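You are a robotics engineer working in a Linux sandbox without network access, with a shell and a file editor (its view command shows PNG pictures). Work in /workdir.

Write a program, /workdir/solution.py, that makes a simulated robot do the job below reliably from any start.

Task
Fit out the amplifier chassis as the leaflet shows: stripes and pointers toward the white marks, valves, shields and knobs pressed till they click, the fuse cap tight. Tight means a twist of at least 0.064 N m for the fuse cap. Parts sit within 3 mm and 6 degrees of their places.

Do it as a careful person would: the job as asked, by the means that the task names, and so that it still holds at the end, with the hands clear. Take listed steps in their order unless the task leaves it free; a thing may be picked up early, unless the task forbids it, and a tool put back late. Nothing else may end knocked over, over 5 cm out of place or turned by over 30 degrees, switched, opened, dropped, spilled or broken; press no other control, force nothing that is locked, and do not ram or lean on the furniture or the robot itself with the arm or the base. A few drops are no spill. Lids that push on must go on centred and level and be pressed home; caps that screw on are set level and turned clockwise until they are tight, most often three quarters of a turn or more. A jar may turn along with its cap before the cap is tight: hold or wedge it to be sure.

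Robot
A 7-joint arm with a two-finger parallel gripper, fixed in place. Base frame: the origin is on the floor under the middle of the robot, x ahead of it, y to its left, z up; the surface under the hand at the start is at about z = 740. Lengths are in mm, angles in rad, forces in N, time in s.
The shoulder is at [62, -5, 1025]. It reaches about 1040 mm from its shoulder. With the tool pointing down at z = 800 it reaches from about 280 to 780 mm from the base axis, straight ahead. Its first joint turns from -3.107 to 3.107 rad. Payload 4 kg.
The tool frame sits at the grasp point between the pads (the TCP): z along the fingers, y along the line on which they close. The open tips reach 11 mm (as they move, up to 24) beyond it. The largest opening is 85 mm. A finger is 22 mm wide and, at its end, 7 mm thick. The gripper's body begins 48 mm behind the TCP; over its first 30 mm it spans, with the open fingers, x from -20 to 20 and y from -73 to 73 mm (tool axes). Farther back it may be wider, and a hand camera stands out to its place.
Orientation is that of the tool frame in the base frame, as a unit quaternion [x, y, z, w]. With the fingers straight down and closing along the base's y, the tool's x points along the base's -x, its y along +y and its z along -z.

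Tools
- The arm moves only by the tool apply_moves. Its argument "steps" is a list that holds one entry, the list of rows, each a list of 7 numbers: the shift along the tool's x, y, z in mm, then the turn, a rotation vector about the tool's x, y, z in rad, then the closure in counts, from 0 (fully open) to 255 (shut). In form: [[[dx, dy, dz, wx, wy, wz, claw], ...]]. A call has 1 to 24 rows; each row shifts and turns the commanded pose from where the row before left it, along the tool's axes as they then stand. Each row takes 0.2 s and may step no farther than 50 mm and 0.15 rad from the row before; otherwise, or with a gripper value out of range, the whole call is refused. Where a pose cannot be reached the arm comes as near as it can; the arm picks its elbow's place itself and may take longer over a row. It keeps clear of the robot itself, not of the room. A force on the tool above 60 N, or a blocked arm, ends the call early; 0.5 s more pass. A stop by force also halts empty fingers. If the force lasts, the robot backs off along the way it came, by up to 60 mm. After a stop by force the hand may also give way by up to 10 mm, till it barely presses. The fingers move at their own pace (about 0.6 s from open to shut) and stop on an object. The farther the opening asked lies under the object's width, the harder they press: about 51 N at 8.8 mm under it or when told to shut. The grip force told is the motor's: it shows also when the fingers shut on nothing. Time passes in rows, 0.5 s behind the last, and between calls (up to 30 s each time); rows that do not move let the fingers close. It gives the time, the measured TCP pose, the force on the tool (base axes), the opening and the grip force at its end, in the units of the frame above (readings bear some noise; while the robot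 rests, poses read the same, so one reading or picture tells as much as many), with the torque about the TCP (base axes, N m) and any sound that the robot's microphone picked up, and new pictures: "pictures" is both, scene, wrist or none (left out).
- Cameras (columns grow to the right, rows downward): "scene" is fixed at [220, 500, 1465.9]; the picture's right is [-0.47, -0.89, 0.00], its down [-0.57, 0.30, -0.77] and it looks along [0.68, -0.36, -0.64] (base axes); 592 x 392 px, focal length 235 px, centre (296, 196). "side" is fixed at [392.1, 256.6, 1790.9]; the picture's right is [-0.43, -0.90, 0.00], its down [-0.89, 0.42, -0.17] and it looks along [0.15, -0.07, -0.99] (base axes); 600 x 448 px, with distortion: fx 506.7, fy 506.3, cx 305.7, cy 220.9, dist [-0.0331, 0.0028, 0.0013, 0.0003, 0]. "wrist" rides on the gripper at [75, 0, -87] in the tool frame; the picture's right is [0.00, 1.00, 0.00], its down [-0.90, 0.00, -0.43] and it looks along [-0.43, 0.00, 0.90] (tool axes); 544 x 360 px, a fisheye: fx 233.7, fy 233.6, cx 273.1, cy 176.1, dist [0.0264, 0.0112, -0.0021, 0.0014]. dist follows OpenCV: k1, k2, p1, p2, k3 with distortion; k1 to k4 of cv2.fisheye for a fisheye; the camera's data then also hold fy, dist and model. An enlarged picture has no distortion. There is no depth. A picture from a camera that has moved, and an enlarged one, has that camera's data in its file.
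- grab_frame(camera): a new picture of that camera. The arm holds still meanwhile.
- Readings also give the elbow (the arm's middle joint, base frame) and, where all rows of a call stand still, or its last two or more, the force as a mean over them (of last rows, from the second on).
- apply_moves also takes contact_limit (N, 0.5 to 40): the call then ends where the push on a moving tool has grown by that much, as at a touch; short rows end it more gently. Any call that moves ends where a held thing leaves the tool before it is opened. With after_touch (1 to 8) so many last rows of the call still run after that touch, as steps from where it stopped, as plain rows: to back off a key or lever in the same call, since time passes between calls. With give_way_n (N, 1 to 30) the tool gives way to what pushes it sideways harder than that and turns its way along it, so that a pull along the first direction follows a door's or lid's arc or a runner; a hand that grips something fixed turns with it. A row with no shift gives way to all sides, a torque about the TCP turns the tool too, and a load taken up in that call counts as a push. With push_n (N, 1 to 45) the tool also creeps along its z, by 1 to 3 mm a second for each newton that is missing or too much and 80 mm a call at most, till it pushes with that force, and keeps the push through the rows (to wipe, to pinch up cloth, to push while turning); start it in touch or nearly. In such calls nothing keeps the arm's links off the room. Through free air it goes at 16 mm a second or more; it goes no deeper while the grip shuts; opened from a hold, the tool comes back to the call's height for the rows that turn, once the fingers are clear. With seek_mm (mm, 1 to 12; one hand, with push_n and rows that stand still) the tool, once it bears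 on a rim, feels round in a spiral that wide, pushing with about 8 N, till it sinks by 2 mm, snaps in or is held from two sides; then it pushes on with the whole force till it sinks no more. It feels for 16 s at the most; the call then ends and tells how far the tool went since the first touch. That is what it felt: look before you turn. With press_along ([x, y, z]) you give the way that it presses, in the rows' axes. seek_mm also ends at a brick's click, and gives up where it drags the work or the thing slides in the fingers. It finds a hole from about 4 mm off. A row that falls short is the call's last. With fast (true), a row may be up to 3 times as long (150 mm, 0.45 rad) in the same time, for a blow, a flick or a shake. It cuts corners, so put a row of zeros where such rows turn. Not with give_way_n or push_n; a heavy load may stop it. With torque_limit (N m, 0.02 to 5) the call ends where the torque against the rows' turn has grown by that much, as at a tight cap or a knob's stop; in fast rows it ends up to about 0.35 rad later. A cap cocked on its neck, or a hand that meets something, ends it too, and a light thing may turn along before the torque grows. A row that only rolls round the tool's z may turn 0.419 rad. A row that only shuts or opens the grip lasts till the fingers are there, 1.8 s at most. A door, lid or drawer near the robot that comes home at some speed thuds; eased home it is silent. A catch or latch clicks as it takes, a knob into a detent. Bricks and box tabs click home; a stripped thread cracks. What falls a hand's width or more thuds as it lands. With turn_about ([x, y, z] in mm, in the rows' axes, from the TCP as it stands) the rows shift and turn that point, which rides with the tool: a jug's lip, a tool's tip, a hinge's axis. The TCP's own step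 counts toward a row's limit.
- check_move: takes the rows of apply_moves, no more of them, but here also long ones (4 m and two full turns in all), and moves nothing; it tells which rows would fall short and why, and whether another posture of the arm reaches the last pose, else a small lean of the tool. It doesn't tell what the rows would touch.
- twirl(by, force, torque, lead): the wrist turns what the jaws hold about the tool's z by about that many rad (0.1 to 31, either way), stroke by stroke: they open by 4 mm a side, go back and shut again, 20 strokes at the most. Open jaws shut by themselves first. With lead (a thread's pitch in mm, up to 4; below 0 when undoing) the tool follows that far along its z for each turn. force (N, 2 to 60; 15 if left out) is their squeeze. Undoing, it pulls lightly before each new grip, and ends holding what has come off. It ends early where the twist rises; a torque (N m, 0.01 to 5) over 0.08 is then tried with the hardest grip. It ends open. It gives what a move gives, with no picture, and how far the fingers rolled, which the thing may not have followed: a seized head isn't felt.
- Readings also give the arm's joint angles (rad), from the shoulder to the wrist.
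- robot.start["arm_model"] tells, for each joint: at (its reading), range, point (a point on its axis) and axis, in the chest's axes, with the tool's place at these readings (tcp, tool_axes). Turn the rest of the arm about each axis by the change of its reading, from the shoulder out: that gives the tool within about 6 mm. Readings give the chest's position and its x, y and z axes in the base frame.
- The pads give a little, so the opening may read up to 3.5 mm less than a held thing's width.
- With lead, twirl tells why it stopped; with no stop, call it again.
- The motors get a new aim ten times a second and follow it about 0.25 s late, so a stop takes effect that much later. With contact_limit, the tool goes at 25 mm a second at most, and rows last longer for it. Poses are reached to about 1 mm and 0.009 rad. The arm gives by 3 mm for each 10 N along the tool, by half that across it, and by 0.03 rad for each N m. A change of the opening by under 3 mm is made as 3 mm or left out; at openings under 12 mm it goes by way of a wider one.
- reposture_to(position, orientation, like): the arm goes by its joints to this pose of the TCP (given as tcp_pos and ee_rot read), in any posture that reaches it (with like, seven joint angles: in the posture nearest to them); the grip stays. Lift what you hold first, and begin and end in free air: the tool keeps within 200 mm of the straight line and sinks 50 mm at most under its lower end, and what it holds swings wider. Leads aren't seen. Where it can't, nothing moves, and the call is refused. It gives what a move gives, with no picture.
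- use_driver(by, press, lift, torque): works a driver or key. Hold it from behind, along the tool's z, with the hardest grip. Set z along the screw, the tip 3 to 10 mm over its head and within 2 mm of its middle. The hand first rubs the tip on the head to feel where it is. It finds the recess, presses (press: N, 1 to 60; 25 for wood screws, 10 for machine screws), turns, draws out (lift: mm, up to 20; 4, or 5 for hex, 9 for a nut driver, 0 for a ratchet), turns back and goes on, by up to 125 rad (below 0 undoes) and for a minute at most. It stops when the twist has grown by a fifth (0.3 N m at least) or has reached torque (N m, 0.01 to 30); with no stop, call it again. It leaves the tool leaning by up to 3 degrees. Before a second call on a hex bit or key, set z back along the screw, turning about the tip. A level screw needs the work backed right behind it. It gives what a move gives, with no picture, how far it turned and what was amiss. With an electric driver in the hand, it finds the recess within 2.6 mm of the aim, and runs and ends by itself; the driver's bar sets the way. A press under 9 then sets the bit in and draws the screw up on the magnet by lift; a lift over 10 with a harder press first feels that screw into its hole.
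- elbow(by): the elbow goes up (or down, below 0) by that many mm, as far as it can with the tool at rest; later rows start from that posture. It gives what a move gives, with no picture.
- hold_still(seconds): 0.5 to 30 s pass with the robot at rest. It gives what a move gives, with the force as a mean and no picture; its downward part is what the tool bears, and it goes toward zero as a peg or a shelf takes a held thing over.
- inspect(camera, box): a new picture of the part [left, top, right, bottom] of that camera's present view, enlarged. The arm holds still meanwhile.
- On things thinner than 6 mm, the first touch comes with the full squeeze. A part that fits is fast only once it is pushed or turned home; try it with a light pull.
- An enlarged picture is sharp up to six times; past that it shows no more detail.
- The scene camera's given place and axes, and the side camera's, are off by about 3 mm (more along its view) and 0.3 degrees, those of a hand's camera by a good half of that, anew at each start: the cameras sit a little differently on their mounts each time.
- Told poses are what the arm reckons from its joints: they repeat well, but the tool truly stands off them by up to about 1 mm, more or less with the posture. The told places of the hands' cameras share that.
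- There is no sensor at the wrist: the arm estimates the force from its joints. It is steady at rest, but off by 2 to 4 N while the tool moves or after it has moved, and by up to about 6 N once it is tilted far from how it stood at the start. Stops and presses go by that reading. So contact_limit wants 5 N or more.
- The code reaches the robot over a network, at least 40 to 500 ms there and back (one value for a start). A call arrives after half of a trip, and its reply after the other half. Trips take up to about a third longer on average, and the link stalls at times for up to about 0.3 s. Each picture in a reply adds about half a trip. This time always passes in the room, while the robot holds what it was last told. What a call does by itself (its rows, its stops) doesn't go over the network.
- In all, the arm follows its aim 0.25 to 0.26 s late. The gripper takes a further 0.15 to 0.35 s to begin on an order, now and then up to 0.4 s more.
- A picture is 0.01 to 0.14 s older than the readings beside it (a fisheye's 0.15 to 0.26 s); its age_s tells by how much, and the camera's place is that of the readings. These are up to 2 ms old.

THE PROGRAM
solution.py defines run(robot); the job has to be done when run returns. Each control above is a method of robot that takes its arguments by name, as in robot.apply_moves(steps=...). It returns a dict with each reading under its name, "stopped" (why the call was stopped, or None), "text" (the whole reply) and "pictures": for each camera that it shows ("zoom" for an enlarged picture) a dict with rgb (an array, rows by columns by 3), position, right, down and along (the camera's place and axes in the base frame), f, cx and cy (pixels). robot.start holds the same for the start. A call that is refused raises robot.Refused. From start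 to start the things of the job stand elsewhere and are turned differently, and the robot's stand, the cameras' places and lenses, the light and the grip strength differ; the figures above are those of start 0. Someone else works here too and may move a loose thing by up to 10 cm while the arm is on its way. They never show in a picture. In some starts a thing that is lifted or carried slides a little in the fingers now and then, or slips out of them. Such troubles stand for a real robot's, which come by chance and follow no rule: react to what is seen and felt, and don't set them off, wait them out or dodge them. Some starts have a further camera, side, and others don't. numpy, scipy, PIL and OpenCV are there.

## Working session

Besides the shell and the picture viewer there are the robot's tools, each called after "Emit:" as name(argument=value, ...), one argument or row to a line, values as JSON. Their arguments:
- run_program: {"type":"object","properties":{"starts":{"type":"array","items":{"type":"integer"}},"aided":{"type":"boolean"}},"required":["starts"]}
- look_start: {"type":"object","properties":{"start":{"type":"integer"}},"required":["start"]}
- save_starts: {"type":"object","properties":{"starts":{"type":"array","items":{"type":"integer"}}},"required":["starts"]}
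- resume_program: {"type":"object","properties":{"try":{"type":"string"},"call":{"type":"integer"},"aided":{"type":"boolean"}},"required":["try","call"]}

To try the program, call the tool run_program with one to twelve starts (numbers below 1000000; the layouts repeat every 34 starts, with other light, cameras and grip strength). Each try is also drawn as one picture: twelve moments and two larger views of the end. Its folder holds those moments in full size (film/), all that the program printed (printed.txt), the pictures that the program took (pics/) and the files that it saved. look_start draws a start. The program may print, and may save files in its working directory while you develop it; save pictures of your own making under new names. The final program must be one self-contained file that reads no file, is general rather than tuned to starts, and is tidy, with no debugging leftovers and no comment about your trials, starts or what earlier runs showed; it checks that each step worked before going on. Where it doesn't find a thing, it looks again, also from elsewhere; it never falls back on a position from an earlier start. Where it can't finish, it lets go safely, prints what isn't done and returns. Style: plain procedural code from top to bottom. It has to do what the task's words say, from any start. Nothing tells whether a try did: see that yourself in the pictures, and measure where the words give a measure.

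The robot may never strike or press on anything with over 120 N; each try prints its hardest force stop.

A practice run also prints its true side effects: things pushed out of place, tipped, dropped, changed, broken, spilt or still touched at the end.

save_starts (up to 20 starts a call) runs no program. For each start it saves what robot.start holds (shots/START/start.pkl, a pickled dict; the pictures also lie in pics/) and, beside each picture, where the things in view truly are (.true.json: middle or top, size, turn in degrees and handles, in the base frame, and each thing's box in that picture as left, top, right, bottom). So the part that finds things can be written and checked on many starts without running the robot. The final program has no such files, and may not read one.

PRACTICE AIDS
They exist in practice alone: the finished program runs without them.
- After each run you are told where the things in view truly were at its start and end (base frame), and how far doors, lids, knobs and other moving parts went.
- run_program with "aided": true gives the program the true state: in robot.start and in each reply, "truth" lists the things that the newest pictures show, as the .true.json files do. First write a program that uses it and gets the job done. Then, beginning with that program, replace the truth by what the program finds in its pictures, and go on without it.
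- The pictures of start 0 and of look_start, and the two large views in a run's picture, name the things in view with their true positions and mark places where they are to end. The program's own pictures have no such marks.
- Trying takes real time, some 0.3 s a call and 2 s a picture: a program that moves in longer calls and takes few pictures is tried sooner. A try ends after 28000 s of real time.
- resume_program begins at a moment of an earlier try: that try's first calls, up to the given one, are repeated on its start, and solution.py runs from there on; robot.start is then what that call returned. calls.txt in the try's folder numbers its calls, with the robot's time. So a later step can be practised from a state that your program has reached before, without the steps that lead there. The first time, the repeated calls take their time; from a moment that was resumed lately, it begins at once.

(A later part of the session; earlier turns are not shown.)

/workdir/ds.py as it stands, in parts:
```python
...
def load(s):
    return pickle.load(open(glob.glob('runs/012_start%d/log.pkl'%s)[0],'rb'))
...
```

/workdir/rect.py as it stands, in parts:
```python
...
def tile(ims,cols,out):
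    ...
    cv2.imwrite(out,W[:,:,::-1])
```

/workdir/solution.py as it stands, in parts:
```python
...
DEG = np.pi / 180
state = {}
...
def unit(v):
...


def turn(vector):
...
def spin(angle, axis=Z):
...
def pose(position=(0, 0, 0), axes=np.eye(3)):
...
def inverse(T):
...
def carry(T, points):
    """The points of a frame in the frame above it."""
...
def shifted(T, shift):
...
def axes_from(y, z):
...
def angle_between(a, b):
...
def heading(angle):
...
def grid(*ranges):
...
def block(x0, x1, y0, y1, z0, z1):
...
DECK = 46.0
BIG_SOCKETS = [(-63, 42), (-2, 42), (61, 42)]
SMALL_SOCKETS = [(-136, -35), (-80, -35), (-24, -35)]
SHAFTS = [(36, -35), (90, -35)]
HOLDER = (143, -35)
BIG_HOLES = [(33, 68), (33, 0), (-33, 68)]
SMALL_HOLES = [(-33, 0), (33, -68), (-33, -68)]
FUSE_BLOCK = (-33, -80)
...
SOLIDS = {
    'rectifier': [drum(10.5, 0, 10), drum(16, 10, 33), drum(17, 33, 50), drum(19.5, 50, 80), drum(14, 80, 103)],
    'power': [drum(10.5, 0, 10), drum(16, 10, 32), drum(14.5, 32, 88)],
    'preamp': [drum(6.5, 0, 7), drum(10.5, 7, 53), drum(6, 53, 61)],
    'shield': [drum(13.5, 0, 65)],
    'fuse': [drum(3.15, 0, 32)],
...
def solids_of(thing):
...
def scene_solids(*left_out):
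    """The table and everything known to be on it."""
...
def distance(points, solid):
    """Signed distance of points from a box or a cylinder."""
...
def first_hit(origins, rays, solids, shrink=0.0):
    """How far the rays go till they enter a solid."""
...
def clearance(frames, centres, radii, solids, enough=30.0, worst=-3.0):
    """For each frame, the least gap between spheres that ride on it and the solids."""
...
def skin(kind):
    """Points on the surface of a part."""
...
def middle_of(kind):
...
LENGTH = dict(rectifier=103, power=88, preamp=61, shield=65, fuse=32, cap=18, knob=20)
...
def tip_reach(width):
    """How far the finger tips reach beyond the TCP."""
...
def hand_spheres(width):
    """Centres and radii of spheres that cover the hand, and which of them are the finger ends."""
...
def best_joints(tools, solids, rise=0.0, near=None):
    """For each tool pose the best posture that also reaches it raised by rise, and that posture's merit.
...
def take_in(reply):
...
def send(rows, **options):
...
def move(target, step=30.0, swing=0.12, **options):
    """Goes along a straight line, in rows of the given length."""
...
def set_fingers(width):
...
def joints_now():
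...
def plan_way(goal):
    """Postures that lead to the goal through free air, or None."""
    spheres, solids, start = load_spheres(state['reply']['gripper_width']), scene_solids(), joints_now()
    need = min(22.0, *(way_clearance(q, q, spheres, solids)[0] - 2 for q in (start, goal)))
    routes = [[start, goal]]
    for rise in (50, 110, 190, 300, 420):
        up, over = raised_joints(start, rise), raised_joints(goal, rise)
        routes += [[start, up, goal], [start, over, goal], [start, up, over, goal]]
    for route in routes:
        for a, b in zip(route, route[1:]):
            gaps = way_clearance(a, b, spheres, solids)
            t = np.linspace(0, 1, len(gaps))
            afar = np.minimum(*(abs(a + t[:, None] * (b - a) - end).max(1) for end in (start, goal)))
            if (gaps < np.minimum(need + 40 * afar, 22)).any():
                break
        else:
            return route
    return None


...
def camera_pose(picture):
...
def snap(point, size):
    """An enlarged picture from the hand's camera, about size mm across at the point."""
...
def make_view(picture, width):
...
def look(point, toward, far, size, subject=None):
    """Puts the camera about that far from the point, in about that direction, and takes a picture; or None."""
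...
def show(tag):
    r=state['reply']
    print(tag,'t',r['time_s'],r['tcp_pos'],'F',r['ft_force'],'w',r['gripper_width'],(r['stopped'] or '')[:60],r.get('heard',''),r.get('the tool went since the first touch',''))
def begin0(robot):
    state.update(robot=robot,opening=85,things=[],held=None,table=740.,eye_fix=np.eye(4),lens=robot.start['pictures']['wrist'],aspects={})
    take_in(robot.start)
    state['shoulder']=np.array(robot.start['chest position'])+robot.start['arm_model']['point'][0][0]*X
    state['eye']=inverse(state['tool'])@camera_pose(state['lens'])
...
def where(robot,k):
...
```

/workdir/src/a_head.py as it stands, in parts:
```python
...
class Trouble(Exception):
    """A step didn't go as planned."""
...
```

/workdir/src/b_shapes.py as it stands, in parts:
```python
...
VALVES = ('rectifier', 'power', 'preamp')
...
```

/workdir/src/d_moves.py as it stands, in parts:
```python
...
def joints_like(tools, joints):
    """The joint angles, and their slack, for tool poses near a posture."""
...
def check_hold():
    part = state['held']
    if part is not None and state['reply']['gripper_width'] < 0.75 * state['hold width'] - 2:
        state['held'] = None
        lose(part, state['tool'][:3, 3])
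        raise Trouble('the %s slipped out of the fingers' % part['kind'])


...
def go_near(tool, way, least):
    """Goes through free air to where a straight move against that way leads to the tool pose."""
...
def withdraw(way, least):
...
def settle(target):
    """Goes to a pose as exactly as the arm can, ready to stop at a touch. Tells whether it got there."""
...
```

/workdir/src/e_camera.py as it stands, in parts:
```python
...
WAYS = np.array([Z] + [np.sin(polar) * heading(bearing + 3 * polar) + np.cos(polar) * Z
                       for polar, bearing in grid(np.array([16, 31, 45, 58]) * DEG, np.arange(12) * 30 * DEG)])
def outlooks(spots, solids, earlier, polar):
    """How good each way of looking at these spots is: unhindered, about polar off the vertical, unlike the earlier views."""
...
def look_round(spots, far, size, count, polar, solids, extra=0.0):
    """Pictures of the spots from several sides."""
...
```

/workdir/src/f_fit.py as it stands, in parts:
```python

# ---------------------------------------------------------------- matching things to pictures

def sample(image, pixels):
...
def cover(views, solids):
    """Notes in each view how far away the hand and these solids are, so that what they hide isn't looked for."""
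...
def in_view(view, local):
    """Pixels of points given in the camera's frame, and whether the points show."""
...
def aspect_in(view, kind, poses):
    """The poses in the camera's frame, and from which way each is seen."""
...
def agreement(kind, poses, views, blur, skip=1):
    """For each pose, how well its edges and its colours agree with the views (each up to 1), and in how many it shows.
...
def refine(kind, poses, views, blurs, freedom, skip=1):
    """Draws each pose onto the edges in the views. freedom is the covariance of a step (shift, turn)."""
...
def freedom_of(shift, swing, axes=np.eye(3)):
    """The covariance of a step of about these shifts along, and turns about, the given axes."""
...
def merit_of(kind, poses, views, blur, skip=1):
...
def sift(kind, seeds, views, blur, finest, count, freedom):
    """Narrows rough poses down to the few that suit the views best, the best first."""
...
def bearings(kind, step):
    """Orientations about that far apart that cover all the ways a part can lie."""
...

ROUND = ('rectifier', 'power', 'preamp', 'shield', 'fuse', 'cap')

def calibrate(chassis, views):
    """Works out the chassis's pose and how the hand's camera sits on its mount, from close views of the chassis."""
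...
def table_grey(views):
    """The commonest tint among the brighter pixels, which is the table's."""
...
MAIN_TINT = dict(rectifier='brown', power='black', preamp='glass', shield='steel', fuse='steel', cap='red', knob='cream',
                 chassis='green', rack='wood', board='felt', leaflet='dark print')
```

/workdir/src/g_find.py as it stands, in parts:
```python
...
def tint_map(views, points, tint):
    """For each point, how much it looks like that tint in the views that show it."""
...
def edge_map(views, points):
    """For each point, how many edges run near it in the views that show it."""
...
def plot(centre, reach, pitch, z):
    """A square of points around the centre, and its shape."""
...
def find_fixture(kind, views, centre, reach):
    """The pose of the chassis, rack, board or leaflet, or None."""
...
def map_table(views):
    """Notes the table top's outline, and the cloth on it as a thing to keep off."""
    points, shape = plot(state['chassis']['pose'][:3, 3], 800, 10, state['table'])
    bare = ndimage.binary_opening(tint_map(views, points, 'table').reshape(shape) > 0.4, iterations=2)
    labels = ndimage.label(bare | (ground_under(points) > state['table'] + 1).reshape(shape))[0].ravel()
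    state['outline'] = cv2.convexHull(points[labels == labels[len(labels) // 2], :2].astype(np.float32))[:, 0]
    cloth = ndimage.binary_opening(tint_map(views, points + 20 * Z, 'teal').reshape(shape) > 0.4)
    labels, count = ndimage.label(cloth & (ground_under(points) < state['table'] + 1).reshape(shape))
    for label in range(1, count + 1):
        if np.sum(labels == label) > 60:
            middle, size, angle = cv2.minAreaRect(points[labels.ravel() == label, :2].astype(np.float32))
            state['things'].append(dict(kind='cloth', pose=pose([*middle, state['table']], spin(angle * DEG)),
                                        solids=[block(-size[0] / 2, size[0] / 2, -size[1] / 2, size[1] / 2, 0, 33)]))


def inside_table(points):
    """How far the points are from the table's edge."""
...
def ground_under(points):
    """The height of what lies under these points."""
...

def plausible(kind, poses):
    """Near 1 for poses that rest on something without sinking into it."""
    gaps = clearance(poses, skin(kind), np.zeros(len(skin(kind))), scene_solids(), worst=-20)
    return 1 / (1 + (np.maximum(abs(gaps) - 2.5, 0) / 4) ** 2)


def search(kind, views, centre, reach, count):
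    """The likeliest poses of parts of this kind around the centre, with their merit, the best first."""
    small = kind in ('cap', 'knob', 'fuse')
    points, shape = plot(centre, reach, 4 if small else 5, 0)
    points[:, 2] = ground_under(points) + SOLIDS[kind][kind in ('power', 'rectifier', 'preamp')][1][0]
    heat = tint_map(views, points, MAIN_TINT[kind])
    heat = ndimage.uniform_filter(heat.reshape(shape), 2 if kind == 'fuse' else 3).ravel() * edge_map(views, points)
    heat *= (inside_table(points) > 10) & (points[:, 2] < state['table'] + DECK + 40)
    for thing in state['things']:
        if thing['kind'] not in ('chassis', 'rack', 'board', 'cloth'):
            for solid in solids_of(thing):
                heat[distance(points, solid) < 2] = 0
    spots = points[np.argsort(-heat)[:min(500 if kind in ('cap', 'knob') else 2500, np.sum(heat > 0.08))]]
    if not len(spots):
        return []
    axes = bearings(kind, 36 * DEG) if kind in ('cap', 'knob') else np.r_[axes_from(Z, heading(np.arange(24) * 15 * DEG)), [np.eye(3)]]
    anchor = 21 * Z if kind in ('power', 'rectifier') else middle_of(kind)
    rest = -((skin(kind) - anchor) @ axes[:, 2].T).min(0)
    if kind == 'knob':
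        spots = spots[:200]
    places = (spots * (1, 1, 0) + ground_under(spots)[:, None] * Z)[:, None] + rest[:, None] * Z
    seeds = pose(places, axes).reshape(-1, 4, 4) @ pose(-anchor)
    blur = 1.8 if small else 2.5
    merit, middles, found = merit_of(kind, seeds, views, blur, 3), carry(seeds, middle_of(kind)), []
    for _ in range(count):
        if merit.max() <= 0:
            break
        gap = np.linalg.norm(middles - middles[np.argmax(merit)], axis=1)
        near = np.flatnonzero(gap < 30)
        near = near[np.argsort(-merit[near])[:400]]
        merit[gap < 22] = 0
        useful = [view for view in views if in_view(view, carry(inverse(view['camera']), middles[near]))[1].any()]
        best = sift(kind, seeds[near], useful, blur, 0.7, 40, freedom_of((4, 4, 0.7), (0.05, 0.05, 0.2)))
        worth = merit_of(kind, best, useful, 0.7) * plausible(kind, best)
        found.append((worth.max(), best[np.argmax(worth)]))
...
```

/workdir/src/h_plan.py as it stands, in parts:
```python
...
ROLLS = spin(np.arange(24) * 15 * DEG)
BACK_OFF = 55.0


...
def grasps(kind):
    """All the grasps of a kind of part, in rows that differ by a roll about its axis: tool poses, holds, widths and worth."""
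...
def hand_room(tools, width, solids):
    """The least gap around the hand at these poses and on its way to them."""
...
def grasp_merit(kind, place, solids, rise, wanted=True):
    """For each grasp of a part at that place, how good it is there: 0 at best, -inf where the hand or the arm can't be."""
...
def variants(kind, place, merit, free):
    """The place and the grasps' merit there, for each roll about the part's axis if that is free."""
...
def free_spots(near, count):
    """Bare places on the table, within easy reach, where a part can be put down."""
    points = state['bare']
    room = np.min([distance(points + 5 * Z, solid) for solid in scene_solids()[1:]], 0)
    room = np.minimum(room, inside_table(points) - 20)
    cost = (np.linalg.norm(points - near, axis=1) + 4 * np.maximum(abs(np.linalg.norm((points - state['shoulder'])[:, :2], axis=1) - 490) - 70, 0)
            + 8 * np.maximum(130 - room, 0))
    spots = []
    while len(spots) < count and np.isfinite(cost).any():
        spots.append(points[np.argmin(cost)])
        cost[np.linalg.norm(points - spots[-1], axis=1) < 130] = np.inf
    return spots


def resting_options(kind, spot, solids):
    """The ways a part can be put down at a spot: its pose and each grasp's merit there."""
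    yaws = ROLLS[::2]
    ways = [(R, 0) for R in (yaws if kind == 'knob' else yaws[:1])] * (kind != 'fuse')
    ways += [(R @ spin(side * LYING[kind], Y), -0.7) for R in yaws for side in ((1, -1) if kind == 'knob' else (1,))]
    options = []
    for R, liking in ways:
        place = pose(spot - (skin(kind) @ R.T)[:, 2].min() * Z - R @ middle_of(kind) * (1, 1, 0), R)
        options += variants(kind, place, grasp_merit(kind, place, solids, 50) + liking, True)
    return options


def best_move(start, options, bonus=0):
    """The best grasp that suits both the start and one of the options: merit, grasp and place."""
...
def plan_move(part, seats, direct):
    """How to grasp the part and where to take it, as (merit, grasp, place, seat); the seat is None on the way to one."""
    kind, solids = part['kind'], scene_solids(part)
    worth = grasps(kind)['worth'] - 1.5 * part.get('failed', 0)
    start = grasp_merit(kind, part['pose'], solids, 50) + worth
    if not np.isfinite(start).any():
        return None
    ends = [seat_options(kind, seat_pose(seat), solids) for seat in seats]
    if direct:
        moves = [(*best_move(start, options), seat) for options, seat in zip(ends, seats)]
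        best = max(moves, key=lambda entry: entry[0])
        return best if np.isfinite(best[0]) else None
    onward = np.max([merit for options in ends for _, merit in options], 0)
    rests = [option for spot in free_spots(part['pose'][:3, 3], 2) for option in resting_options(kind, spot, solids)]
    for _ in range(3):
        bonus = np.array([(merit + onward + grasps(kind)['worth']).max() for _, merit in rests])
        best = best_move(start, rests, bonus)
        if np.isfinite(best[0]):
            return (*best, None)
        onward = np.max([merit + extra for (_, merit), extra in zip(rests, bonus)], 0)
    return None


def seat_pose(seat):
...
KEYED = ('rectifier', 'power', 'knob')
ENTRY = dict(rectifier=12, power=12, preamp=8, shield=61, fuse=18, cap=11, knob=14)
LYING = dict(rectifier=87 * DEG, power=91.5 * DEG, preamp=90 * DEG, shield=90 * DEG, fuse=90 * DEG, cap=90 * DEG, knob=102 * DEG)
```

```bash
cd /workdir; python3 - <<'E'
s=open('src/g_find.py').read()
s=s.replace("""    state['outline'] = cv2.convexHull(points[labels == labels[len(labels) // 2], :2].astype(np.float32))[:, 0]
""","""    state['outline'] = cv2.convexHull(points[labels == labels[len(labels) // 2], :2].astype(np.float32))[:, 0]
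    state['bare'] = points[bare.ravel() & (inside_table(points) > 60)]
""")
s=s[:s.index('def plausible')]+'''def plausible(kind, poses):
    """Near 1 for poses that rest on something without sinking into it."""
    gaps = clearance(poses, skin(kind), np.zeros(len(skin(kind))), scene_solids(), worst=-20)
    return 1 / (1 + (np.maximum(abs(gaps) - 2.5, 0) / 4) ** 2)


def homes(kind):
    """The empty holes in which a part of this kind can stand."""
    fixture, holes, z = {'rectifier': ('rack', BIG_HOLES, 9), 'power': ('rack', BIG_HOLES, 9), 'preamp': ('rack', SMALL_HOLES, 13),
                         'fuse': ('board', [FUSE_BLOCK], 8)}.get(kind, ('rack', [], 0))
    return [T for T in (state[fixture]['pose'] @ pose([*at, z]) for at in holes) if not is_taken(kind, T)]


def is_taken(kind, place):
    middle = carry(place, middle_of(kind))
    return any(distance(middle, solid) < 2 for part in located() for solid in solids_of(part))


def located():
    return [part for part in state['parts'] if part['pose'] is not None and part is not state['held']]


def centre_of(part):
    return carry(part['pose'], middle_of(part['kind']))


def search(kind, views, centre, reach, count):
    """The likeliest poses of parts of this kind around the centre, with their merit, the best first."""
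    small, found = kind in ('cap', 'knob', 'fuse'), []
    for home in homes(kind):
        fitted = refine(kind, home[None], views, [1.5, 1, 1, 0.7], freedom_of(1, 0.02))
        found.append((1.5 * merit_of(kind, fitted, views, 0.7)[0], fitted[0]))
    axes = bearings(kind, 36 * DEG) if kind in ('cap', 'knob') else np.r_[axes_from(Z, heading(np.arange(24) * 15 * DEG)), [np.eye(3)]]
    seeds = resting_seeds(kind, views, centre, reach, axes, SOLIDS[kind][kind in VALVES][1][0])
    if kind == 'shield':
        seeds = np.r_[seeds, resting_seeds(kind, views, centre, reach, spin(np.array([0, np.pi]), X), LENGTH[kind])]
    blur = 1.8 if small else 2.5
    merit, middles = merit_of(kind, seeds, views, blur, 3), carry(seeds, middle_of(kind))
    for _ in range(count):
        if not np.any(merit > 0):
            break
        gap = np.linalg.norm(middles - middles[np.argmax(merit)], axis=1)
        near = np.flatnonzero(gap < 30)
        near = seeds[near[np.argsort(-merit[near])[:400]]]
        merit[gap < 22] = 0
        best = sift(kind, near, views, blur, 0.7, 40, freedom_of((4, 4, 0.7), (0.05, 0.05, 0.2)))
        if not small:
            best = np.r_[best, sift(kind, leaning(kind, near[:30]), views, blur, 0.7, 40, freedom_of(3, 0.15))]
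        worth = merit_of(kind, best, views, 0.7) * plausible(kind, best)
        found.append((worth.max(), best[np.argmax(worth)]))
    return sorted(found, key=lambda entry: -entry[0])


def resting_seeds(kind, views, centre, reach, axes, level):
    """Poses with these axes that rest on the ground wherever the views show the part's tint that high above it."""
    points, shape = plot(centre, reach, 4 if LENGTH[kind] < 40 else 5, 0)
    ground = ground_under(points)
    points[:, 2] = ground + level
    heat = tint_map(views, points, MAIN_TINT[kind])
    heat = ndimage.uniform_filter(heat.reshape(shape), 2 if kind == 'fuse' else 3).ravel() * edge_map(views, points)
    heat *= (inside_table(points) > 10) & (ground < state['table'] + DECK + 25)
    for solid in scene_solids(state['chassis'], state['rack'], state['board'], *state['cloths'])[1:]:
        heat[distance(points, solid) < 2] = 0
    hottest = np.argsort(-heat)[:min({'cap': 500, 'knob': 200}.get(kind, 2500), np.sum(heat > 0.08))]
    anchor = 21 * Z if kind in ('power', 'rectifier') else middle_of(kind)
    rest = -((skin(kind) - anchor) @ axes[:, 2].T).min(0)
    return pose((points[hottest] - level * Z)[:, None] + rest[:, None] * Z, axes).reshape(-1, 4, 4) @ pose(-anchor)


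def leaning(kind, poses):
    """The poses with either end propped up by various amounts."""
    propped = []
    for end, angle in grid((0, LENGTH[kind]), np.array([12, 25, 40]) * DEG):
        pivots, hinges = carry(poses, end * Z), unit(np.cross(poses[:, :3, 2], Z) + 1e-3 * X)
        propped.append(pose(pivots, turn((-angle if end else angle) * hinges)) @ pose(-pivots) @ poses)
    return np.concatenate(propped)


def lose(part, near):
    part.update(pose=None, hint=np.r_[near[:2], state['table']], hunts=0, marked=False, seat=None)


def close_fit(kind, rough, views):
    """The pose near a rough one that suits the close views best, and its merit."""
    middle, freedom = middle_of(kind), freedom_of(4, 0.2)
    seeds = pose(carry(rough, middle) + grid(*[(-2, 2)] * 3)[:, None], bearings(kind, (30 if kind == 'knob' else 15) * DEG))
    best = sift(kind, seeds.reshape(-1, 4, 4) @ pose(-middle), views, 2.0, 0.4, 100, freedom)[:1]
    shifts = pose(middle + np.linspace(-0.25, 0.25, 11)[:, None] * LENGTH[kind] * Z)
    seeds = np.r_[best, [rough]][:, None, None] @ shifts[:, None] @ pose(axes=spin(np.array([0, np.pi]), Y)) @ pose(-middle)
    best = np.r_[best, sift(kind, seeds.reshape(-1, 4, 4), views, 1.3, 0.4, 30, freedom)]
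    merit = merit_of(kind, best, views, 0.4)
    return best[np.argmax(merit)], merit.max()


def examine(part):
    """Measures the part's pose from close by. Tells whether it is there."""
    kind, views = part['kind'], []
    for _ in range(3):
        others, rough = scene_solids(part)[1:], part['pose']
        ends = 1.5 * abs(WAYS[:, :2] @ rough[:2, 2])
        fresh = look_round(carry(rough, skin(kind)[::3]), 220, LENGTH[kind] + 50, 3, 38 * DEG, others, ends)
        views = views[-2:] + fresh
        if len(views) < 2:
            break
        cover(views, others)
        part['pose'], merit = close_fit(kind, rough, views)
        note('examine', kind, merit, part['pose'], views)
        if merit > SURE[kind] and np.linalg.norm(centre_of(part) - carry(rough, middle_of(kind))) < 14:
            part.update(views=views, marked=False)
            return True
        if merit < 0.6 * SURE[kind]:
            break
    lose(part, carry(rough, middle_of(kind)))
    return False


def stripe_signs(view, place):
    """For each bearing round a big valve's base, how much the view shows a crisp light stripe there."""
    out = heading(np.arange(144) * 2.5 * DEG)
    points = carry(place, 16.1 * out + np.arange(14, 30, 1.5)[:, None, None] * Z)
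    pixels, shown = in_view(view, carry(inverse(view['camera']), points))
    facing = out @ unit(carry(inverse(place), view['camera'][:3, 3]) * (1, 1, 0)) * (shown.mean(0) > 0.45)
    light = np.sum(np.log(sample(view['rgb'], pixels)[..., 2] + 10) * shown, 0) / np.maximum(shown.sum(0), 1)
    signs = []
    for side in (1, -1):
        inner, rim, outer, beyond = (np.roll(light, side * steps) for steps in (2, 4, 5, 7))
        signs.append(2 * inner - rim - outer - abs(light - inner) - abs(outer - beyond))
    return np.maximum(np.minimum(*signs), 0) * (facing > 0.35), facing


def read_stripe(part):
    """Turns a standing big valve's pose to where its stripe is. Tells whether the stripe was seen."""
    views, others = list(part['views']), scene_solids(part)[1:]
    out = heading(np.arange(144) * 2.5 * DEG)
    for _ in range(5):
        signs, facing = np.array([stripe_signs(view, part['pose']) for view in views]).transpose(1, 0, 2)
        total = (signs ** 2 * np.maximum(facing, 0) ** 2).sum(0)
        peak = np.argmax(total)
        note('stripe', signs[:, peak], facing[:, peak])
        if np.any((signs[:, peak] > 0.85) & (facing[:, peak] > 0.75)) or np.sum(signs[:, peak] > 0.8) > 1:
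            way = (total * (out @ out[peak] > 0.99)) @ out
            part.update(pose=part['pose'] @ pose(axes=spin(np.arctan2(way[0], -way[1]))), marked=True)
            return True
        if signs[:, peak].max() < 0.6:
            peak = np.argmin(ndimage.uniform_filter1d(facing.max(0), 15, mode='wrap'))
        spots = carry(part['pose'], 17 * out[peak] + np.arange(14, 31, 4)[:, None] * Z)
        wish = outlooks(spots, others, views[3:], 48 * DEG) + 5 * WAYS @ (part['pose'][:3, :3] @ out[peak])
        view = look(centre_of(part), 220, LENGTH[part['kind']] + 50, wish)
        if view is not None:
            cover([view], others)
            views.append(view)
    return False


def still_there(thing, views, least):
    """The thing's pose, drawn onto the views, if they show it about where it was; else None."""
    kind, place = thing['kind'], thing['pose'][None]
    cover(views, scene_solids(thing)[1:])
    fitted = refine(kind, place, views, [1.5, 1, 0.7, 0.5, 0.5], freedom_of(0.8, 0.02))
    moved = np.linalg.norm(carry(fitted[0], skin(kind)) - carry(place[0], skin(kind)), axis=1).max()
    merit = merit_of(kind, fitted, views, 0.7)[0]
    note('still there', kind, merit, moved, fitted[0], views)
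    return fitted[0] if merit > least and moved < 3.5 else None


def refit(fixture, views):
    """Follows a fixture that may have been shifted, if the views show enough of it."""
    kind, place = fixture['kind'], fixture['pose']
    cover(views, scene_solids(fixture)[1:])
    if agreement(kind, place[None], views, 1.0)[2][0] < 0.8:
        return
    fitted = refine(kind, place[None], views, [4, 3, 2, 1.4, 1, 0.7, 0.7], freedom_of((4, 4, 0.1), (0, 0, 0.03)))
    if merit_of(kind, fitted, views, 1.0)[0] < 0.25:
        cover(views, [])
        fitted = np.r_[fitted, [find_fixture(kind, views, place[:3, 3], 200)[0]]]
    merit = merit_of(kind, fitted, views, 1.0)
    note('refit', kind, merit, (inverse(place) @ fitted[np.argmax(merit)])[:3, 3])
    if merit.max() > 0.15:
        fixture['pose'] = fitted[np.argmax(merit)]
        for part in located():
            if part['seat'] is not None:
                part['pose'] = seat_pose(part['seat'])


def sweep(centre, reach, kinds):
    """Looks over an area: checks what is known to be there, and finds missing parts of these kinds."""
    spots = plot(centre, 0.6 * reach, 0.3 * reach, state['table'] + 10)[0]
    spots[:, 2] = ground_under(spots) + 10
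    views = look_round(spots, max(300, 1.9 * reach), 2 * reach + 30, 4, 27 * DEG, scene_solids()[1:])
    if len(views) < 2:
        return
    for name in ('chassis', 'rack', 'board'):
        refit(state[name], views)
    for part in located():
        if part['seat'] is None and np.linalg.norm((centre_of(part) - centre)[:2]) < reach:
            if still_there(part, views, 0.6 * LIKELY[part['kind']]) is None:
                lose(part, centre_of(part))
    for kind in kinds:
        missing = [part for part in state['parts'] if part['kind'] == kind and part['pose'] is None]
        if not missing:
            continue
        cover(views, scene_solids()[1:])
        for merit, place in search(kind, views, centre, 1.3 * reach, len(missing) + 3):
            note('candidate', kind, merit, carry(place, middle_of(kind)))
            if missing and merit > LIKELY[kind] and not is_taken(kind, place):
                part, before = missing[0], dict(missing[0])
                part['pose'] = place
                if examine(part):
                    missing.pop(0)
                else:
                    part.update(before)


def hunt(part):
    """Looks for a missing part at the next place: where it was, then farther and farther off."""
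    tiles = plot(part['hint'], 880, 220, state['table'])[0]
    tiles = tiles[(inside_table(tiles) > -30) & (np.linalg.norm((tiles - state['shoulder'])[:, :2], axis=1) < 1000)]
    places = [(part['hint'], 120), (part['hint'], 220)]
    places += [(tile, 150) for tile in tiles[np.argsort(np.linalg.norm(tiles - part['hint'], axis=1))]]
    part['hunts'] += 1
    if part['hunts'] > len(places):
        return False
    sweep(*places[part['hunts'] - 1], list(SURE) if part['hunts'] < 3 else [part['kind']])
    return True


def survey():
    """Finds the fixtures and the table, calibrates the hand's camera on the chassis, and finds the parts."""
    scene = state['robot'].start['pictures']['scene']
    views = [dict(make_view(scene, 85), tool=pose(-1000 * Z))]
    state['grey'] = table_grey(views)
    cover(views, [])
    chassis, merit = find_fixture('chassis', views, 600 * X, 600)
    if merit < 0.15:
        chassis = pose([600, 0, state['table'] + DECK], spin(-np.pi / 2))
    move(shifted(state['tool'], max(state['table'] + 340 - state['tool'][2, 3], 0) * Z))
    views = []
    for targets in ([(0, 170), (-280, 0), (280, 0), (0, -140)], [(-200, 200), (200, 200), (-380, -150), (380, -150), (0, 0)]):
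        for target in targets:
            point = carry(chassis, [*target, -DECK])
            view = look(point, 500, 700, -3 * angle_between(WAYS, Z - 0.4 * chassis[:3, 1] * (target[1] > 0)))
            views += [view] * (view is not None)
        if views and find_fixtures(views, chassis[:3, 3]):
            break
    else:
        raise Trouble('the chassis, rack, board and leaflet were not all found')
    map_table(views)
    state['headroom'] = 70
    calibrate_on_chassis()
    for name, offset, reach, kinds in (('rack', (40, 0, 0), 135, VALVES), ('board', (0, 0, 0), 190, ('cap', 'knob', 'shield', 'fuse'))):
        centre = carry(state[name]['pose'], [0, 0, 0])
        centre += offset[0] * unit((state['chassis']['pose'][:3, 3] - centre) * (1, 1, 0))
        for part in state['parts']:
            if part['kind'] in kinds:
                lose(part, centre)
        sweep(centre, reach, kinds)


def find_fixtures(views, centre):
    state['grey'] = table_grey(views)
    for name in FIXTURES:
        state[name]['pose'] = None
    for name, reach in zip(FIXTURES, (400, 520, 480, 480)):
        cover(views, scene_solids()[1:])
        place, merit = find_fixture(name, views, centre, reach)
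        note('fixture', name, merit, place)
        if merit < 0.13:
            return False
        state[name]['pose'] = place
    cover(views, scene_solids()[1:])
    return True


def calibrate_on_chassis():
    chassis, views = state['chassis'], []
    for _ in range(3):
        for x, toward in ((-80, (-0.5, 0, 1)), (80, (0.5, 0, 1)), (0, (0, -0.6, 1))):
            wish = -4 * angle_between(WAYS, chassis['pose'][:3, :3] @ toward)
            view = look(carry(chassis['pose'], x * X), 290, 230, wish)
            views += [view] * (view is not None)
        cover(views, [])
        if calibrate(chassis, views) >= 3:
            break
    rise = chassis['pose'][2, 3] - DECK - state['table']
    note('calibrated', len(views), chassis['pose'], state['eye_fix'][:3, 3])
    state['table'] += rise
    state['bare'][:, 2] += rise
    for thing in state['things']:
        if thing is not chassis and thing['pose'] is not None:
            thing['pose'] = shifted(thing['pose'], rise * Z)


FIXTURES = ('chassis', 'leaflet', 'rack', 'board')
# the merit from which a part is likely there in wide views, and surely there in close views
LIKELY = dict(cap=0.2, knob=0.17, rectifier=0.24, power=0.19, shield=0.2, preamp=0.1, fuse=0.08)
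SURE = dict(cap=0.25, knob=0.25, rectifier=0.25, power=0.22, shield=0.25, preamp=0.17, fuse=0.15)
'''
s=s.replace("""            state['things'].append(dict(kind='cloth', pose=pose([*middle, state['table']], spin(angle * DEG)),
                                        solids=[block(-size[0] / 2, size[0] / 2, -size[1] / 2, size[1] / 2, 0, 33)]))
""","""            state['cloths'].append(dict(kind='cloth', pose=pose([*middle, state['table']], spin(angle * DEG)),
                                        solids=[block(-size[0] / 2, size[0] / 2, -size[1] / 2, size[1] / 2, 0, 33)]))
    state['things'] += state['cloths']
""")
open('src/g_find.py','w').write(s)

s=open('src/h_plan.py').read()
s=s.replace("""    worth = grasps(kind)['worth'] - 1.5 * part.get('failed', 0)
    start = grasp_merit(kind, part['pose'], solids, 50) + worth
    if not np.isfinite(start).any():
        return None
""","""    worth, unread = grasps(kind)['worth'], kind in ('rectifier', 'power') and not part['marked']
    if direct and unread:
        return None
    start = grasp_merit(kind, part['pose'], solids, 50) + worth - part['mishaps'] * state['dice'].random(len(worth))
    if not np.isfinite(start).any():
        return None
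""")
s=s.replace("""    onward = np.max([merit for options in ends for _, merit in options], 0)
    rests = [option for spot in free_spots(part['pose'][:3, 3], 2) for option in resting_options(kind, spot, solids)]
    for _ in range(3):
        bonus = np.array([(merit + onward + grasps(kind)['worth']).max() for _, merit in rests])
        best = best_move(start, rests, bonus)
        if np.isfinite(best[0]):
            return (*best, None)
        onward = np.max([merit + extra for (_, merit), extra in zip(rests, bonus)], 0)
    return None
""","""    spots = free_spots(part['pose'][:3, 3], 2)
    rests = [option for spot in spots for option in resting_options(kind, spot, solids, False)]
    onward = np.max([merit for options in ends for _, merit in options], 0) if ends and not unread else 0
    for stage in range(3):
        if stage == 1:
            rests += [option for spot in spots for option in resting_options(kind, spot, solids, True)]
        if rests:
            bonus = np.array([(merit + onward + worth).max() for _, merit in rests])
            if unread and stage < 2:
                bonus[[place[2, 2] < 0.9 for place, _ in rests]] = -np.inf
            best = best_move(start, rests, bonus)
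            if np.isfinite(best[0]):
                return (*best, None)
            if stage:
                onward = np.max([merit + extra for (_, merit), extra in zip(rests, bonus)], 0)
    return None


def tip_poses(points, yaw):
    \"\"\"Tool poses, upright or leaning, that put the lowest edge of the shut finger tips at the points; and their merit.\"\"\"
    lean, bearing, roll = grid(np.array([0, 14, 28, 42]) * DEG, np.arange(8) * 45 * DEG, np.arange(12) * 30 * DEG)[7 * 12:].T
    axes = turn(lean[:, None] * heading(yaw + bearing)) @ spin(yaw + roll) @ spin(np.pi, X)
    edge = np.c_[-np.clip(10 * axes[:, 2, :2], -1, 1) * (10.5, 6.5), np.full(len(axes), tip_reach(0))]
    tools = pose(points[:, None] - (axes @ edge[..., None])[..., 0], axes)
    return tools, np.broadcast_to(-1.5 * lean - 0.7 * abs(np.sin(2 * roll)), tools.shape[:2]).copy()


def push_ways(part, fixed):
    \"\"\"Directions and distances that bring a wedged part into the open, the best first.\"\"\"
    points, middle = skin(part['kind']), centre_of(part)
    ways = heading(np.arange(48) * 7.5 * DEG) @ state['chassis']['pose'][:3, :3].T
    lengths, foot = np.arange(0, 170, 10), carry(part['pose'], points)[:, 2].min()
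    shifts = ways[:, None] * lengths[:, None]
    gaps = clearance(shifted(part['pose'], shifts.reshape(-1, 3) + 3 * Z), points, np.zeros(len(points)), fixed[1:], 5.0, -20)
    gaps, ends = gaps.reshape(48, -1), middle + shifts
    tall = [solid for solid in scene_solids(part)[1:] if distance(np.r_[solid[0][:2, 3], foot + 3], solid) < 0 or solid[0][2, 3] > foot]
    room = sum(np.minimum(np.min([distance(ends + up * Z, solid) for solid in tall], 0) / enough, 1) for up, enough in ((0, 50), (50, 80)))
    cost = 0.35 * lengths - 100 * room + 0.6 * np.maximum(np.linalg.norm((ends - state['shoulder'])[..., :2], axis=-1) - 660, 0)
    cost += 15 * part['mishaps'] * state['dice'].random((48, 1))
    cost[(np.minimum.accumulate(gaps, 1) < min(gaps[0, 0], 0) - 2) | (lengths < 20) | (inside_table(ends + 80 * ways[:, None]) < 0)] = np.inf
    return [(ways[i], lengths[np.argmin(cost[i])]) for i in np.argsort(cost.min(1)) if np.isfinite(cost[i].min())]


def plan_push(part):
    \"\"\"Where the shut fingers start, and the shift that pushes a wedged part into the open; or None.\"\"\"
    solids, own, middle = scene_solids(), solids_of(part), centre_of(part)
    fixed = scene_solids(*[other for other in located() if other['seat'] is None and not stands(other)], part)
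    points = carry(part['pose'], skin(part['kind'])) - middle
    centres, radii, is_end = hand_spheres(0)
    for way, length in push_ways(part, fixed)[:24]:
        across = np.cross(Z, way)
        back, side, up = grid((17, 32, 60), (0, 0.3, -0.3, 0.6, -0.6), (2.5, 6, 11)).T
        level = middle + (side * (points @ across).max())[:, None] * across
        touch = level + (first_hit(level - 150 * way, np.tile(way, (len(level), 1)), own).clip(0, 150) - 150)[:, None] * way
        starts = touch - back[:, None] * way
        starts[:, 2] = middle[2] + np.minimum(points[:, 2].min() + up, -1)
        tools, merit = tip_poses(starts, np.arctan2(way[1], way[0]))
        travels = np.repeat(back + length - 9, tools.shape[1])
        tools, merit = tools.reshape(-1, 4, 4), (merit - (2 * abs(side) + back / 50 + up / 15)[:, None]).ravel()
        gaps = hand_room(tools, 0, solids)
        for share in np.linspace(1, 0.1, 10):
            some = np.flatnonzero(gaps > 1.2)
            along = shifted(tools[some], share * travels[some, None] * way)
            gaps[some] = np.minimum(gaps[some], clearance(along, centres, radii + 3.0 * ~is_end, fixed, 6.0, 0.0))
        some = np.flatnonzero(gaps > 1.2)
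        joints, ease = best_joints(tools[some], solids, 30)
        for i in np.argsort(-(merit[some] + 0.25 * gaps[some] + ease))[:min(np.isfinite(ease).sum(), 40)]:
            postures, slack = joints_like(shifted(tools[some[i]], travels[some[i]] * way), joints[i])
            if slack[0] > 0.06 and abs(postures[0] - joints[i]).max() < 1:
                return tools[some[i]], travels[some[i]] * way
    return None


def stands(part):
    return abs(part['pose'][2, 2]) > 0.97
""")
s=s.replace('''def resting_options(kind, spot, solids):
    """The ways a part can be put down at a spot: its pose and each grasp's merit there."""
    yaws = ROLLS[::2]
    ways = [(R, 0) for R in (yaws if kind == 'knob' else yaws[:1])] * (kind != 'fuse')
    ways += [(R @ spin(side * LYING[kind], Y), -0.7) for R in yaws for side in ((1, -1) if kind == 'knob' else (1,))]
    options = []
    for R, liking in ways:
        place = pose(spot - (skin(kind) @ R.T)[:, 2].min() * Z - R @ middle_of(kind) * (1, 1, 0), R)
        options += variants(kind, place, grasp_merit(kind, place, solids, 50) + liking, True)
''','''def resting_options(kind, spot, solids, lying):
    """The ways a part can be put down at a spot, upright or lying: its pose and each grasp's merit there."""
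    if lying:
        ways = [R @ spin(side * LYING[kind], Y) for R in ROLLS[::2] for side in ((1, -1) if kind == 'knob' else (1,))]
    else:
        ways = {'knob': ROLLS[::2], 'fuse': []}.get(kind, ROLLS[:1])
    options = []
    for R in ways:
        place = pose(spot - (skin(kind) @ R.T)[:, 2].min() * Z - R @ middle_of(kind) * (1, 1, 0), R)
        options += variants(kind, place, grasp_merit(kind, place, solids, 50), True)
''')
s=s.replace("BACK_OFF = 55.0\n","")
open('src/h_plan.py','w').write(s)
E
cat > src/i_work.py <<'E'


# ---------------------------------------------------------------- handling the parts

def widest_opening(tool, width, solids):
    """How far the fingers can open around a part of that width."""
    openings = np.minimum(width + np.array([12, 9, 7, 5]), 85)
    return next((opening for opening in openings if hand_room(tool[None], opening, solids)[0] > 2), openings[-1])


def reach_for(part, hold, width):
    """Brings the open fingers round the part, after a last look at it."""
    kind, tool = part['kind'], part['pose'] @ hold
    set_fingers(widest_opening(tool, width, scene_solids(part)))
    go_near(tool, -tool[:3, 2], 40)
    seen = still_there(part, [snap(centre_of(part), LENGTH[kind] + 60)], 0.5 * LIKELY[kind])
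    if seen is None:
        lose(part, centre_of(part))
        raise Trouble('the %s is no longer where it was' % kind)
    tool = shifted(tool, (carry(seen, middle_of(kind)) - centre_of(part)) * (0.6, 0.6, 0))
    move(tool @ pose(-8 * Z), step=10, contact_limit=9)
    if state['reply']['stopped'] or not settle(tool):
        withdraw(-tool[:3, 2], 40)
        lose(part, centre_of(part))
        raise Trouble('the hand met something on its way to the %s' % kind)


def pick(part, grasp):
    table = grasps(part['kind'])
    hold, width = table['tool'][grasp], table['width'][grasp[1]]
    reach_for(part, hold, width)
    opening = state['opening']
    gripped = set_fingers(0)['gripper_width']
    note('gripped', part['kind'], gripped, width)
    if not width - 3.6 < gripped < width + 3:
        set_fingers(opening)
        withdraw(-state['tool'][:3, 2], 40)
        lose(part, centre_of(part))
        raise Trouble('the fingers did not close on the %s as planned' % part['kind'])
    state.update({'held': part, 'grip': inverse(hold), 'hold width': width})
    withdraw(Z, 40)


def measure_grip():
    """Looks at how the part sits between the fingers."""
    kind, place = state['held']['kind'], state['tool'] @ state['grip']
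    views = [snap(carry(place, middle_of(kind)), LENGTH[kind] + 40)]
    cover(views, [])
    tool, pads = views[0]['tool'], (tip_reach(state['hold width']) - 8) * Z
    freedom = freedom_of((1.5, 0.3, 1.5), (0.004, 0.04, 0.004), tool[:3, :3])
    best = refine(kind, (tool @ state['grip'])[None], views, [1.5, 1, 1, 0.7, 0.5, 0.4, 0.4], freedom)
    x, z, swing = grid(np.arange(-12, 13, 3), np.arange(-9, 25, 3), np.arange(-40, 41, 8) * DEG).T
    seeds = tool @ pose(pads + np.c_[x, 0 * x, z], spin(swing, Y)) @ pose(-pads) @ state['grip']
    best = np.r_[best, sift(kind, seeds, views, 1.5, 0.4, 40, freedom)[:1]]
    merit = merit_of(kind, best, views, 0.4) * (1.2, 1)
    grip = inverse(tool) @ best[np.argmax(merit)]
    note('grip', kind, merit, inverse(state['grip']) @ grip, best[np.argmax(merit)], views)
    if merit.max() > 0.5 * LIKELY[kind]:
        state['grip'] = grip


def foot_height(place):
    return ((state['tool'] @ state['grip'])[:3, 3] - place[:3, 3])[2]


def press(force, rows=8, **options):
    """Pushes straight down with that force."""
    return send([[0] * 6] * rows, push_n=force, press_along=(-state['tool'][2, :3]).tolist(), **options)


def press_till_click():
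    """Pushes down, harder and harder, till something clicks; then eases off. Tells whether it clicked."""
    for force in (28, 45):
        if 'snap' not in state['heard']:
            press(force)
    for _ in range(3):
        if 'snap' not in state['heard'] and state['reply']['ft_force'][2] < 50:
            move(shifted(state['tool'], -2 * Z))
    note('pressed', state['heard'], state['reply']['ft_force'])
    press(2)
    return 'snap' in state['heard']


def let_go(place):
    """Opens the fingers, leaves the part at that place, and backs away."""
    part = state['held']
    set_fingers(widest_opening(state['tool'], state['hold width'], scene_solids()))
    part['pose'], state['held'] = place, None
    withdraw(-state['tool'][:3, 2], 40)


def tool_for(place, rolls_freely):
    """The tool pose that brings the held part to the place, turned as little as may be."""
    if rolls_freely:
        off = place[:3, :3].T @ (state['tool'] @ state['grip'])[:3, :3]
        place = place @ pose(axes=spin(np.arctan2(off[1, 0] - off[0, 1], off[0, 0] + off[1, 1])))
    tool = place @ inverse(state['grip'])
    if hand_room(tool[None], state['hold width'], scene_solids())[0] < -1 or joints_like(tool, joints_now())[1][0] < 0:
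        raise Trouble('the %s has shifted too far in the fingers' % state['held']['kind'])
    return tool


def put_down(place):
    part = state['held']
    go_near(place @ inverse(state['grip']), Z, 30)
    measure_grip()
    tool = tool_for(place, False)
    move(shifted(tool, 8 * Z), step=10, contact_limit=9)
    move(shifted(tool, -4 * Z), step=1.5, contact_limit=5)
    check_hold()
    note('put down', foot_height(place))
    let_go(state['tool'] @ state['grip'])
    if not examine(part):
        raise Trouble('the %s did not stay where it was put' % part['kind'])


def sight_chassis(seat):
    """Checks on the chassis from where the hand is."""
    chassis, part = state['chassis'], state['held']
    views = [snap(carry(chassis['pose'], [0.8 * seat['at'][0], 0.4 * seat['at'][1], 0]), 240)]
    cover(views, scene_solids(chassis)[1:] + solids_of(dict(part, pose=state['tool'] @ state['grip'])))
    fitted = refine('chassis', chassis['pose'][None], views, [3, 2, 1.4, 1, 0.7, 0.5, 0.5], freedom_of((2, 2, 0.1), (0, 0, 0.01)))
    edges, _, shown = agreement('chassis', fitted, views, 0.7)
    note('chassis', edges, shown, (inverse(chassis['pose']) @ fitted[0])[:3, 3], fitted[0], views)
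    if edges[0] > 0.25:
        chassis['pose'] = fitted[0]
    elif shown[0] > 0.15:
        raise Trouble('the chassis is no longer where it was')


def install(seat, place):
    """Takes the held part to its seat and presses it home."""
    part, kind = state['held'], seat['kind']
    go_near(place @ inverse(state['grip']), Z, ENTRY[kind] + 20)
    for attempt in range(3):
        measure_grip()
        sight_chassis(seat)
        place = seat_pose(seat) @ pose(axes=spin((0, 0, 12 * DEG)[attempt] * (kind in ('rectifier', 'power'))))
        tool = tool_for(place, kind not in KEYED)
        move(shifted(tool, (ENTRY[kind] + 12) * Z), step=10, contact_limit=9)
        settle(shifted(tool, (ENTRY[kind] + 5) * Z))
        state['heard'] = ''
        move(shifted(tool, -2 * (kind != 'fuse') * Z), step=4, contact_limit=7)
        note('touched', foot_height(place))
        if foot_height(place) > 3 and 'snap' not in state['heard']:
            press(10 if kind in ('fuse', 'cap') else 25, 1, seek_mm=4 + 2 * attempt)
            note('sought', foot_height(place), state['reply']['stopped'], state['reply'].get('the tool went since the first touch'))
        check_hold()
        clicked = kind not in ('fuse', 'cap') and (foot_height(place) < 7 or 'snap' in state['heard']) and press_till_click()
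        if not clicked:
            press(2)
            measure_grip()
        note('height', foot_height(place))
        if clicked or foot_height(place) < 3:
            let_go(place)
            part['seat'], seat['part'], seat['done'] = seat, part, clicked
            return
        withdraw(Z, ENTRY[kind] + 15)
    raise Trouble('the %s would not go into its seat' % kind)


def press_from_above(seat):
    """Presses a part that sits loosely in its seat with the shut finger tips."""
    part = seat['part']
    tools, merit = (array[0] for array in tip_poses(carry(part['pose'], LENGTH[part['kind']] * Z)[None], 0.0))
    gaps = hand_room(shifted(tools, -3 * Z), 0, scene_solids(part))
    merit = np.where(gaps > 1, merit + 0.2 * gaps + best_joints(tools, scene_solids(), 30)[1], -np.inf)
    if not np.isfinite(merit.max()):
        return
    tool = tools[np.argmax(merit)]
    set_fingers(0)
    go_near(tool, Z, 30)
    settle(shifted(tool, 6 * Z))
    state['heard'] = ''
    if move(shifted(tool, -3 * Z), step=2, contact_limit=7)['stopped']:
        seat['done'] = press_till_click()
    withdraw(Z, 30)


def tighten(seat):
    """Screws the cap down till it is tight."""
    part, table = seat['part'], grasps('cap')
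    wanted = (table['hold'] == 0) & (table['tool'][..., 2, 2] < -0.999)
    merit = grasp_merit('cap', shifted(part['pose'], -4 * Z), scene_solids(part), 30, wanted) + table['worth']
    if not np.isfinite(merit.max()):
        raise Trouble('the cap is out of reach')
    reach_for(part, table['tool'][np.unravel_index(np.argmax(merit), merit.shape)], 18.3)
    rolled = 0.0
    for _ in range(3):
        reply = take_in(state['robot'].twirl(by=14, force=20, torque=0.1, lead=1.5))
        rolled += reply.get('fingers rolled', 0)
        note('twirl', reply.get('fingers rolled'), reply['stopped'], reply.get('heard'))
        if reply['stopped']:
            break
    seat['done'] = 'twist' in str(reply['stopped']) and rolled > 4
    state['opening'] = 30
    withdraw(Z, 40)


def finish(seat):
    """Completes a part that has been left in its seat."""
    part = seat['part']
    if not examine(part) or np.linalg.norm(part['pose'][:3, 3] - seat_pose(seat)[:3, 3]) > 5 or not stands(part):
        part['seat'] = seat['part'] = None
        raise Trouble('the %s is not in its seat' % part['kind'])
    if part['kind'] == 'fuse':
        seat['done'] = True
    elif part['kind'] == 'cap':
        tighten(seat)
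    else:
        press_from_above(seat)
    if not seat['done']:
        part['seat'] = seat['part'] = None
        raise Trouble('the %s did not go home' % part['kind'])


def push_out(part):
    plan = plan_push(part)
    if plan is None:
        raise Trouble('the hand cannot get at the %s' % part['kind'])
    tool, shift = plan
    note('push', shift, tool)
    set_fingers(0)
    go_near(tool, -tool[:3, 2], 40)
    move(tool @ pose(-8 * Z), step=10, contact_limit=9)
    if not state['reply']['stopped'] and settle(tool):
        move(shifted(tool, shift), step=5, contact_limit=14)
        note('pushed', state['reply']['stopped'], state['tool'][:3, 3] - tool[:3, 3])
        move(shifted(state['tool'], -3 * unit(shift)))
    centre = centre_of(part) + 0.8 * (state['tool'][:3, 3] - tool[:3, 3]) * (1, 1, 0)
    withdraw(-tool[:3, 2], 40)
    lose(part, centre)


def advance(seats):
    """Does the next thing that brings a part nearer to one of these open seats."""
    for seat in seats:
        if seat['part'] is not None:
            return finish(seat)
    kinds = [seat['kind'] for seat in seats]
    for part in state['parts']:
        while part['pose'] is None and (part['hunts'] < 2 or part['kind'] in kinds) and hunt(part):
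            pass
    parts = sorted((part for part in located() if part['seat'] is None and part['kind'] in kinds), key=stands)
    if not parts:
        return False
    for part in parts:
        if part['kind'] in ('rectifier', 'power') and stands(part) and not part['marked']:
            read_stripe(part)
    for direct in (True, False):
        for part in parts:
            plan = plan_move(part, [seat for seat in seats if seat['kind'] == part['kind']], direct)
            if plan is not None and (not direct or plan[0] > -1 - part['moves']):
                return carry_out(part, *plan)
    part = min(parts, key=lambda part: part['mishaps'])
    points = carry(part['pose'], skin(part['kind']))
    for other in located():
        if other is not part and other['seat'] is None and not stands(other) and min(distance(points, s).min() for s in solids_of(other)) < 20:
            plan = plan_move(other, [], False)
            if plan is not None:
                return carry_out(other, *plan)
    state['busy with'] = part
    push_out(part)
    part['mishaps'] += 0.5


def carry_out(part, merit, grasp, place, seat):
    note('plan', part['kind'], merit, grasp, grasps(part['kind'])['tool'][grasp], seat and seat['at'])
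    state['busy with'] = part
    part['moves'] += 1
    pick(part, grasp)
    if seat is None:
        put_down(place)
    else:
        install(seat, place)


def free_the_hand():
    """Lays down whatever the hand holds, as gently as it can, and raises the hand."""
    part = state['held']
    if part is not None:
        for spot in free_spots(state['tool'][:3, 3], 3):
            lowest = carry(state['tool'] @ state['grip'], skin(part['kind']))
            options = pose(spot, ROLLS[:, None] @ spin(np.arange(-90, 91, 15) * DEG, X) @ state['tool'][:3, :3]).reshape(-1, 4, 4)
            options = shifted(options, -(carry(options @ state['grip'], skin(part['kind']))[..., 2].min(1) - spot[2])[:, None] * Z)
            tilt = abs((options @ state['grip'])[:, 2, 2])
            merit = best_joints(options, scene_solids(), 40, joints_now())[1] - 6 * np.minimum(tilt, np.sqrt(np.maximum(1 - tilt ** 2, 0)))
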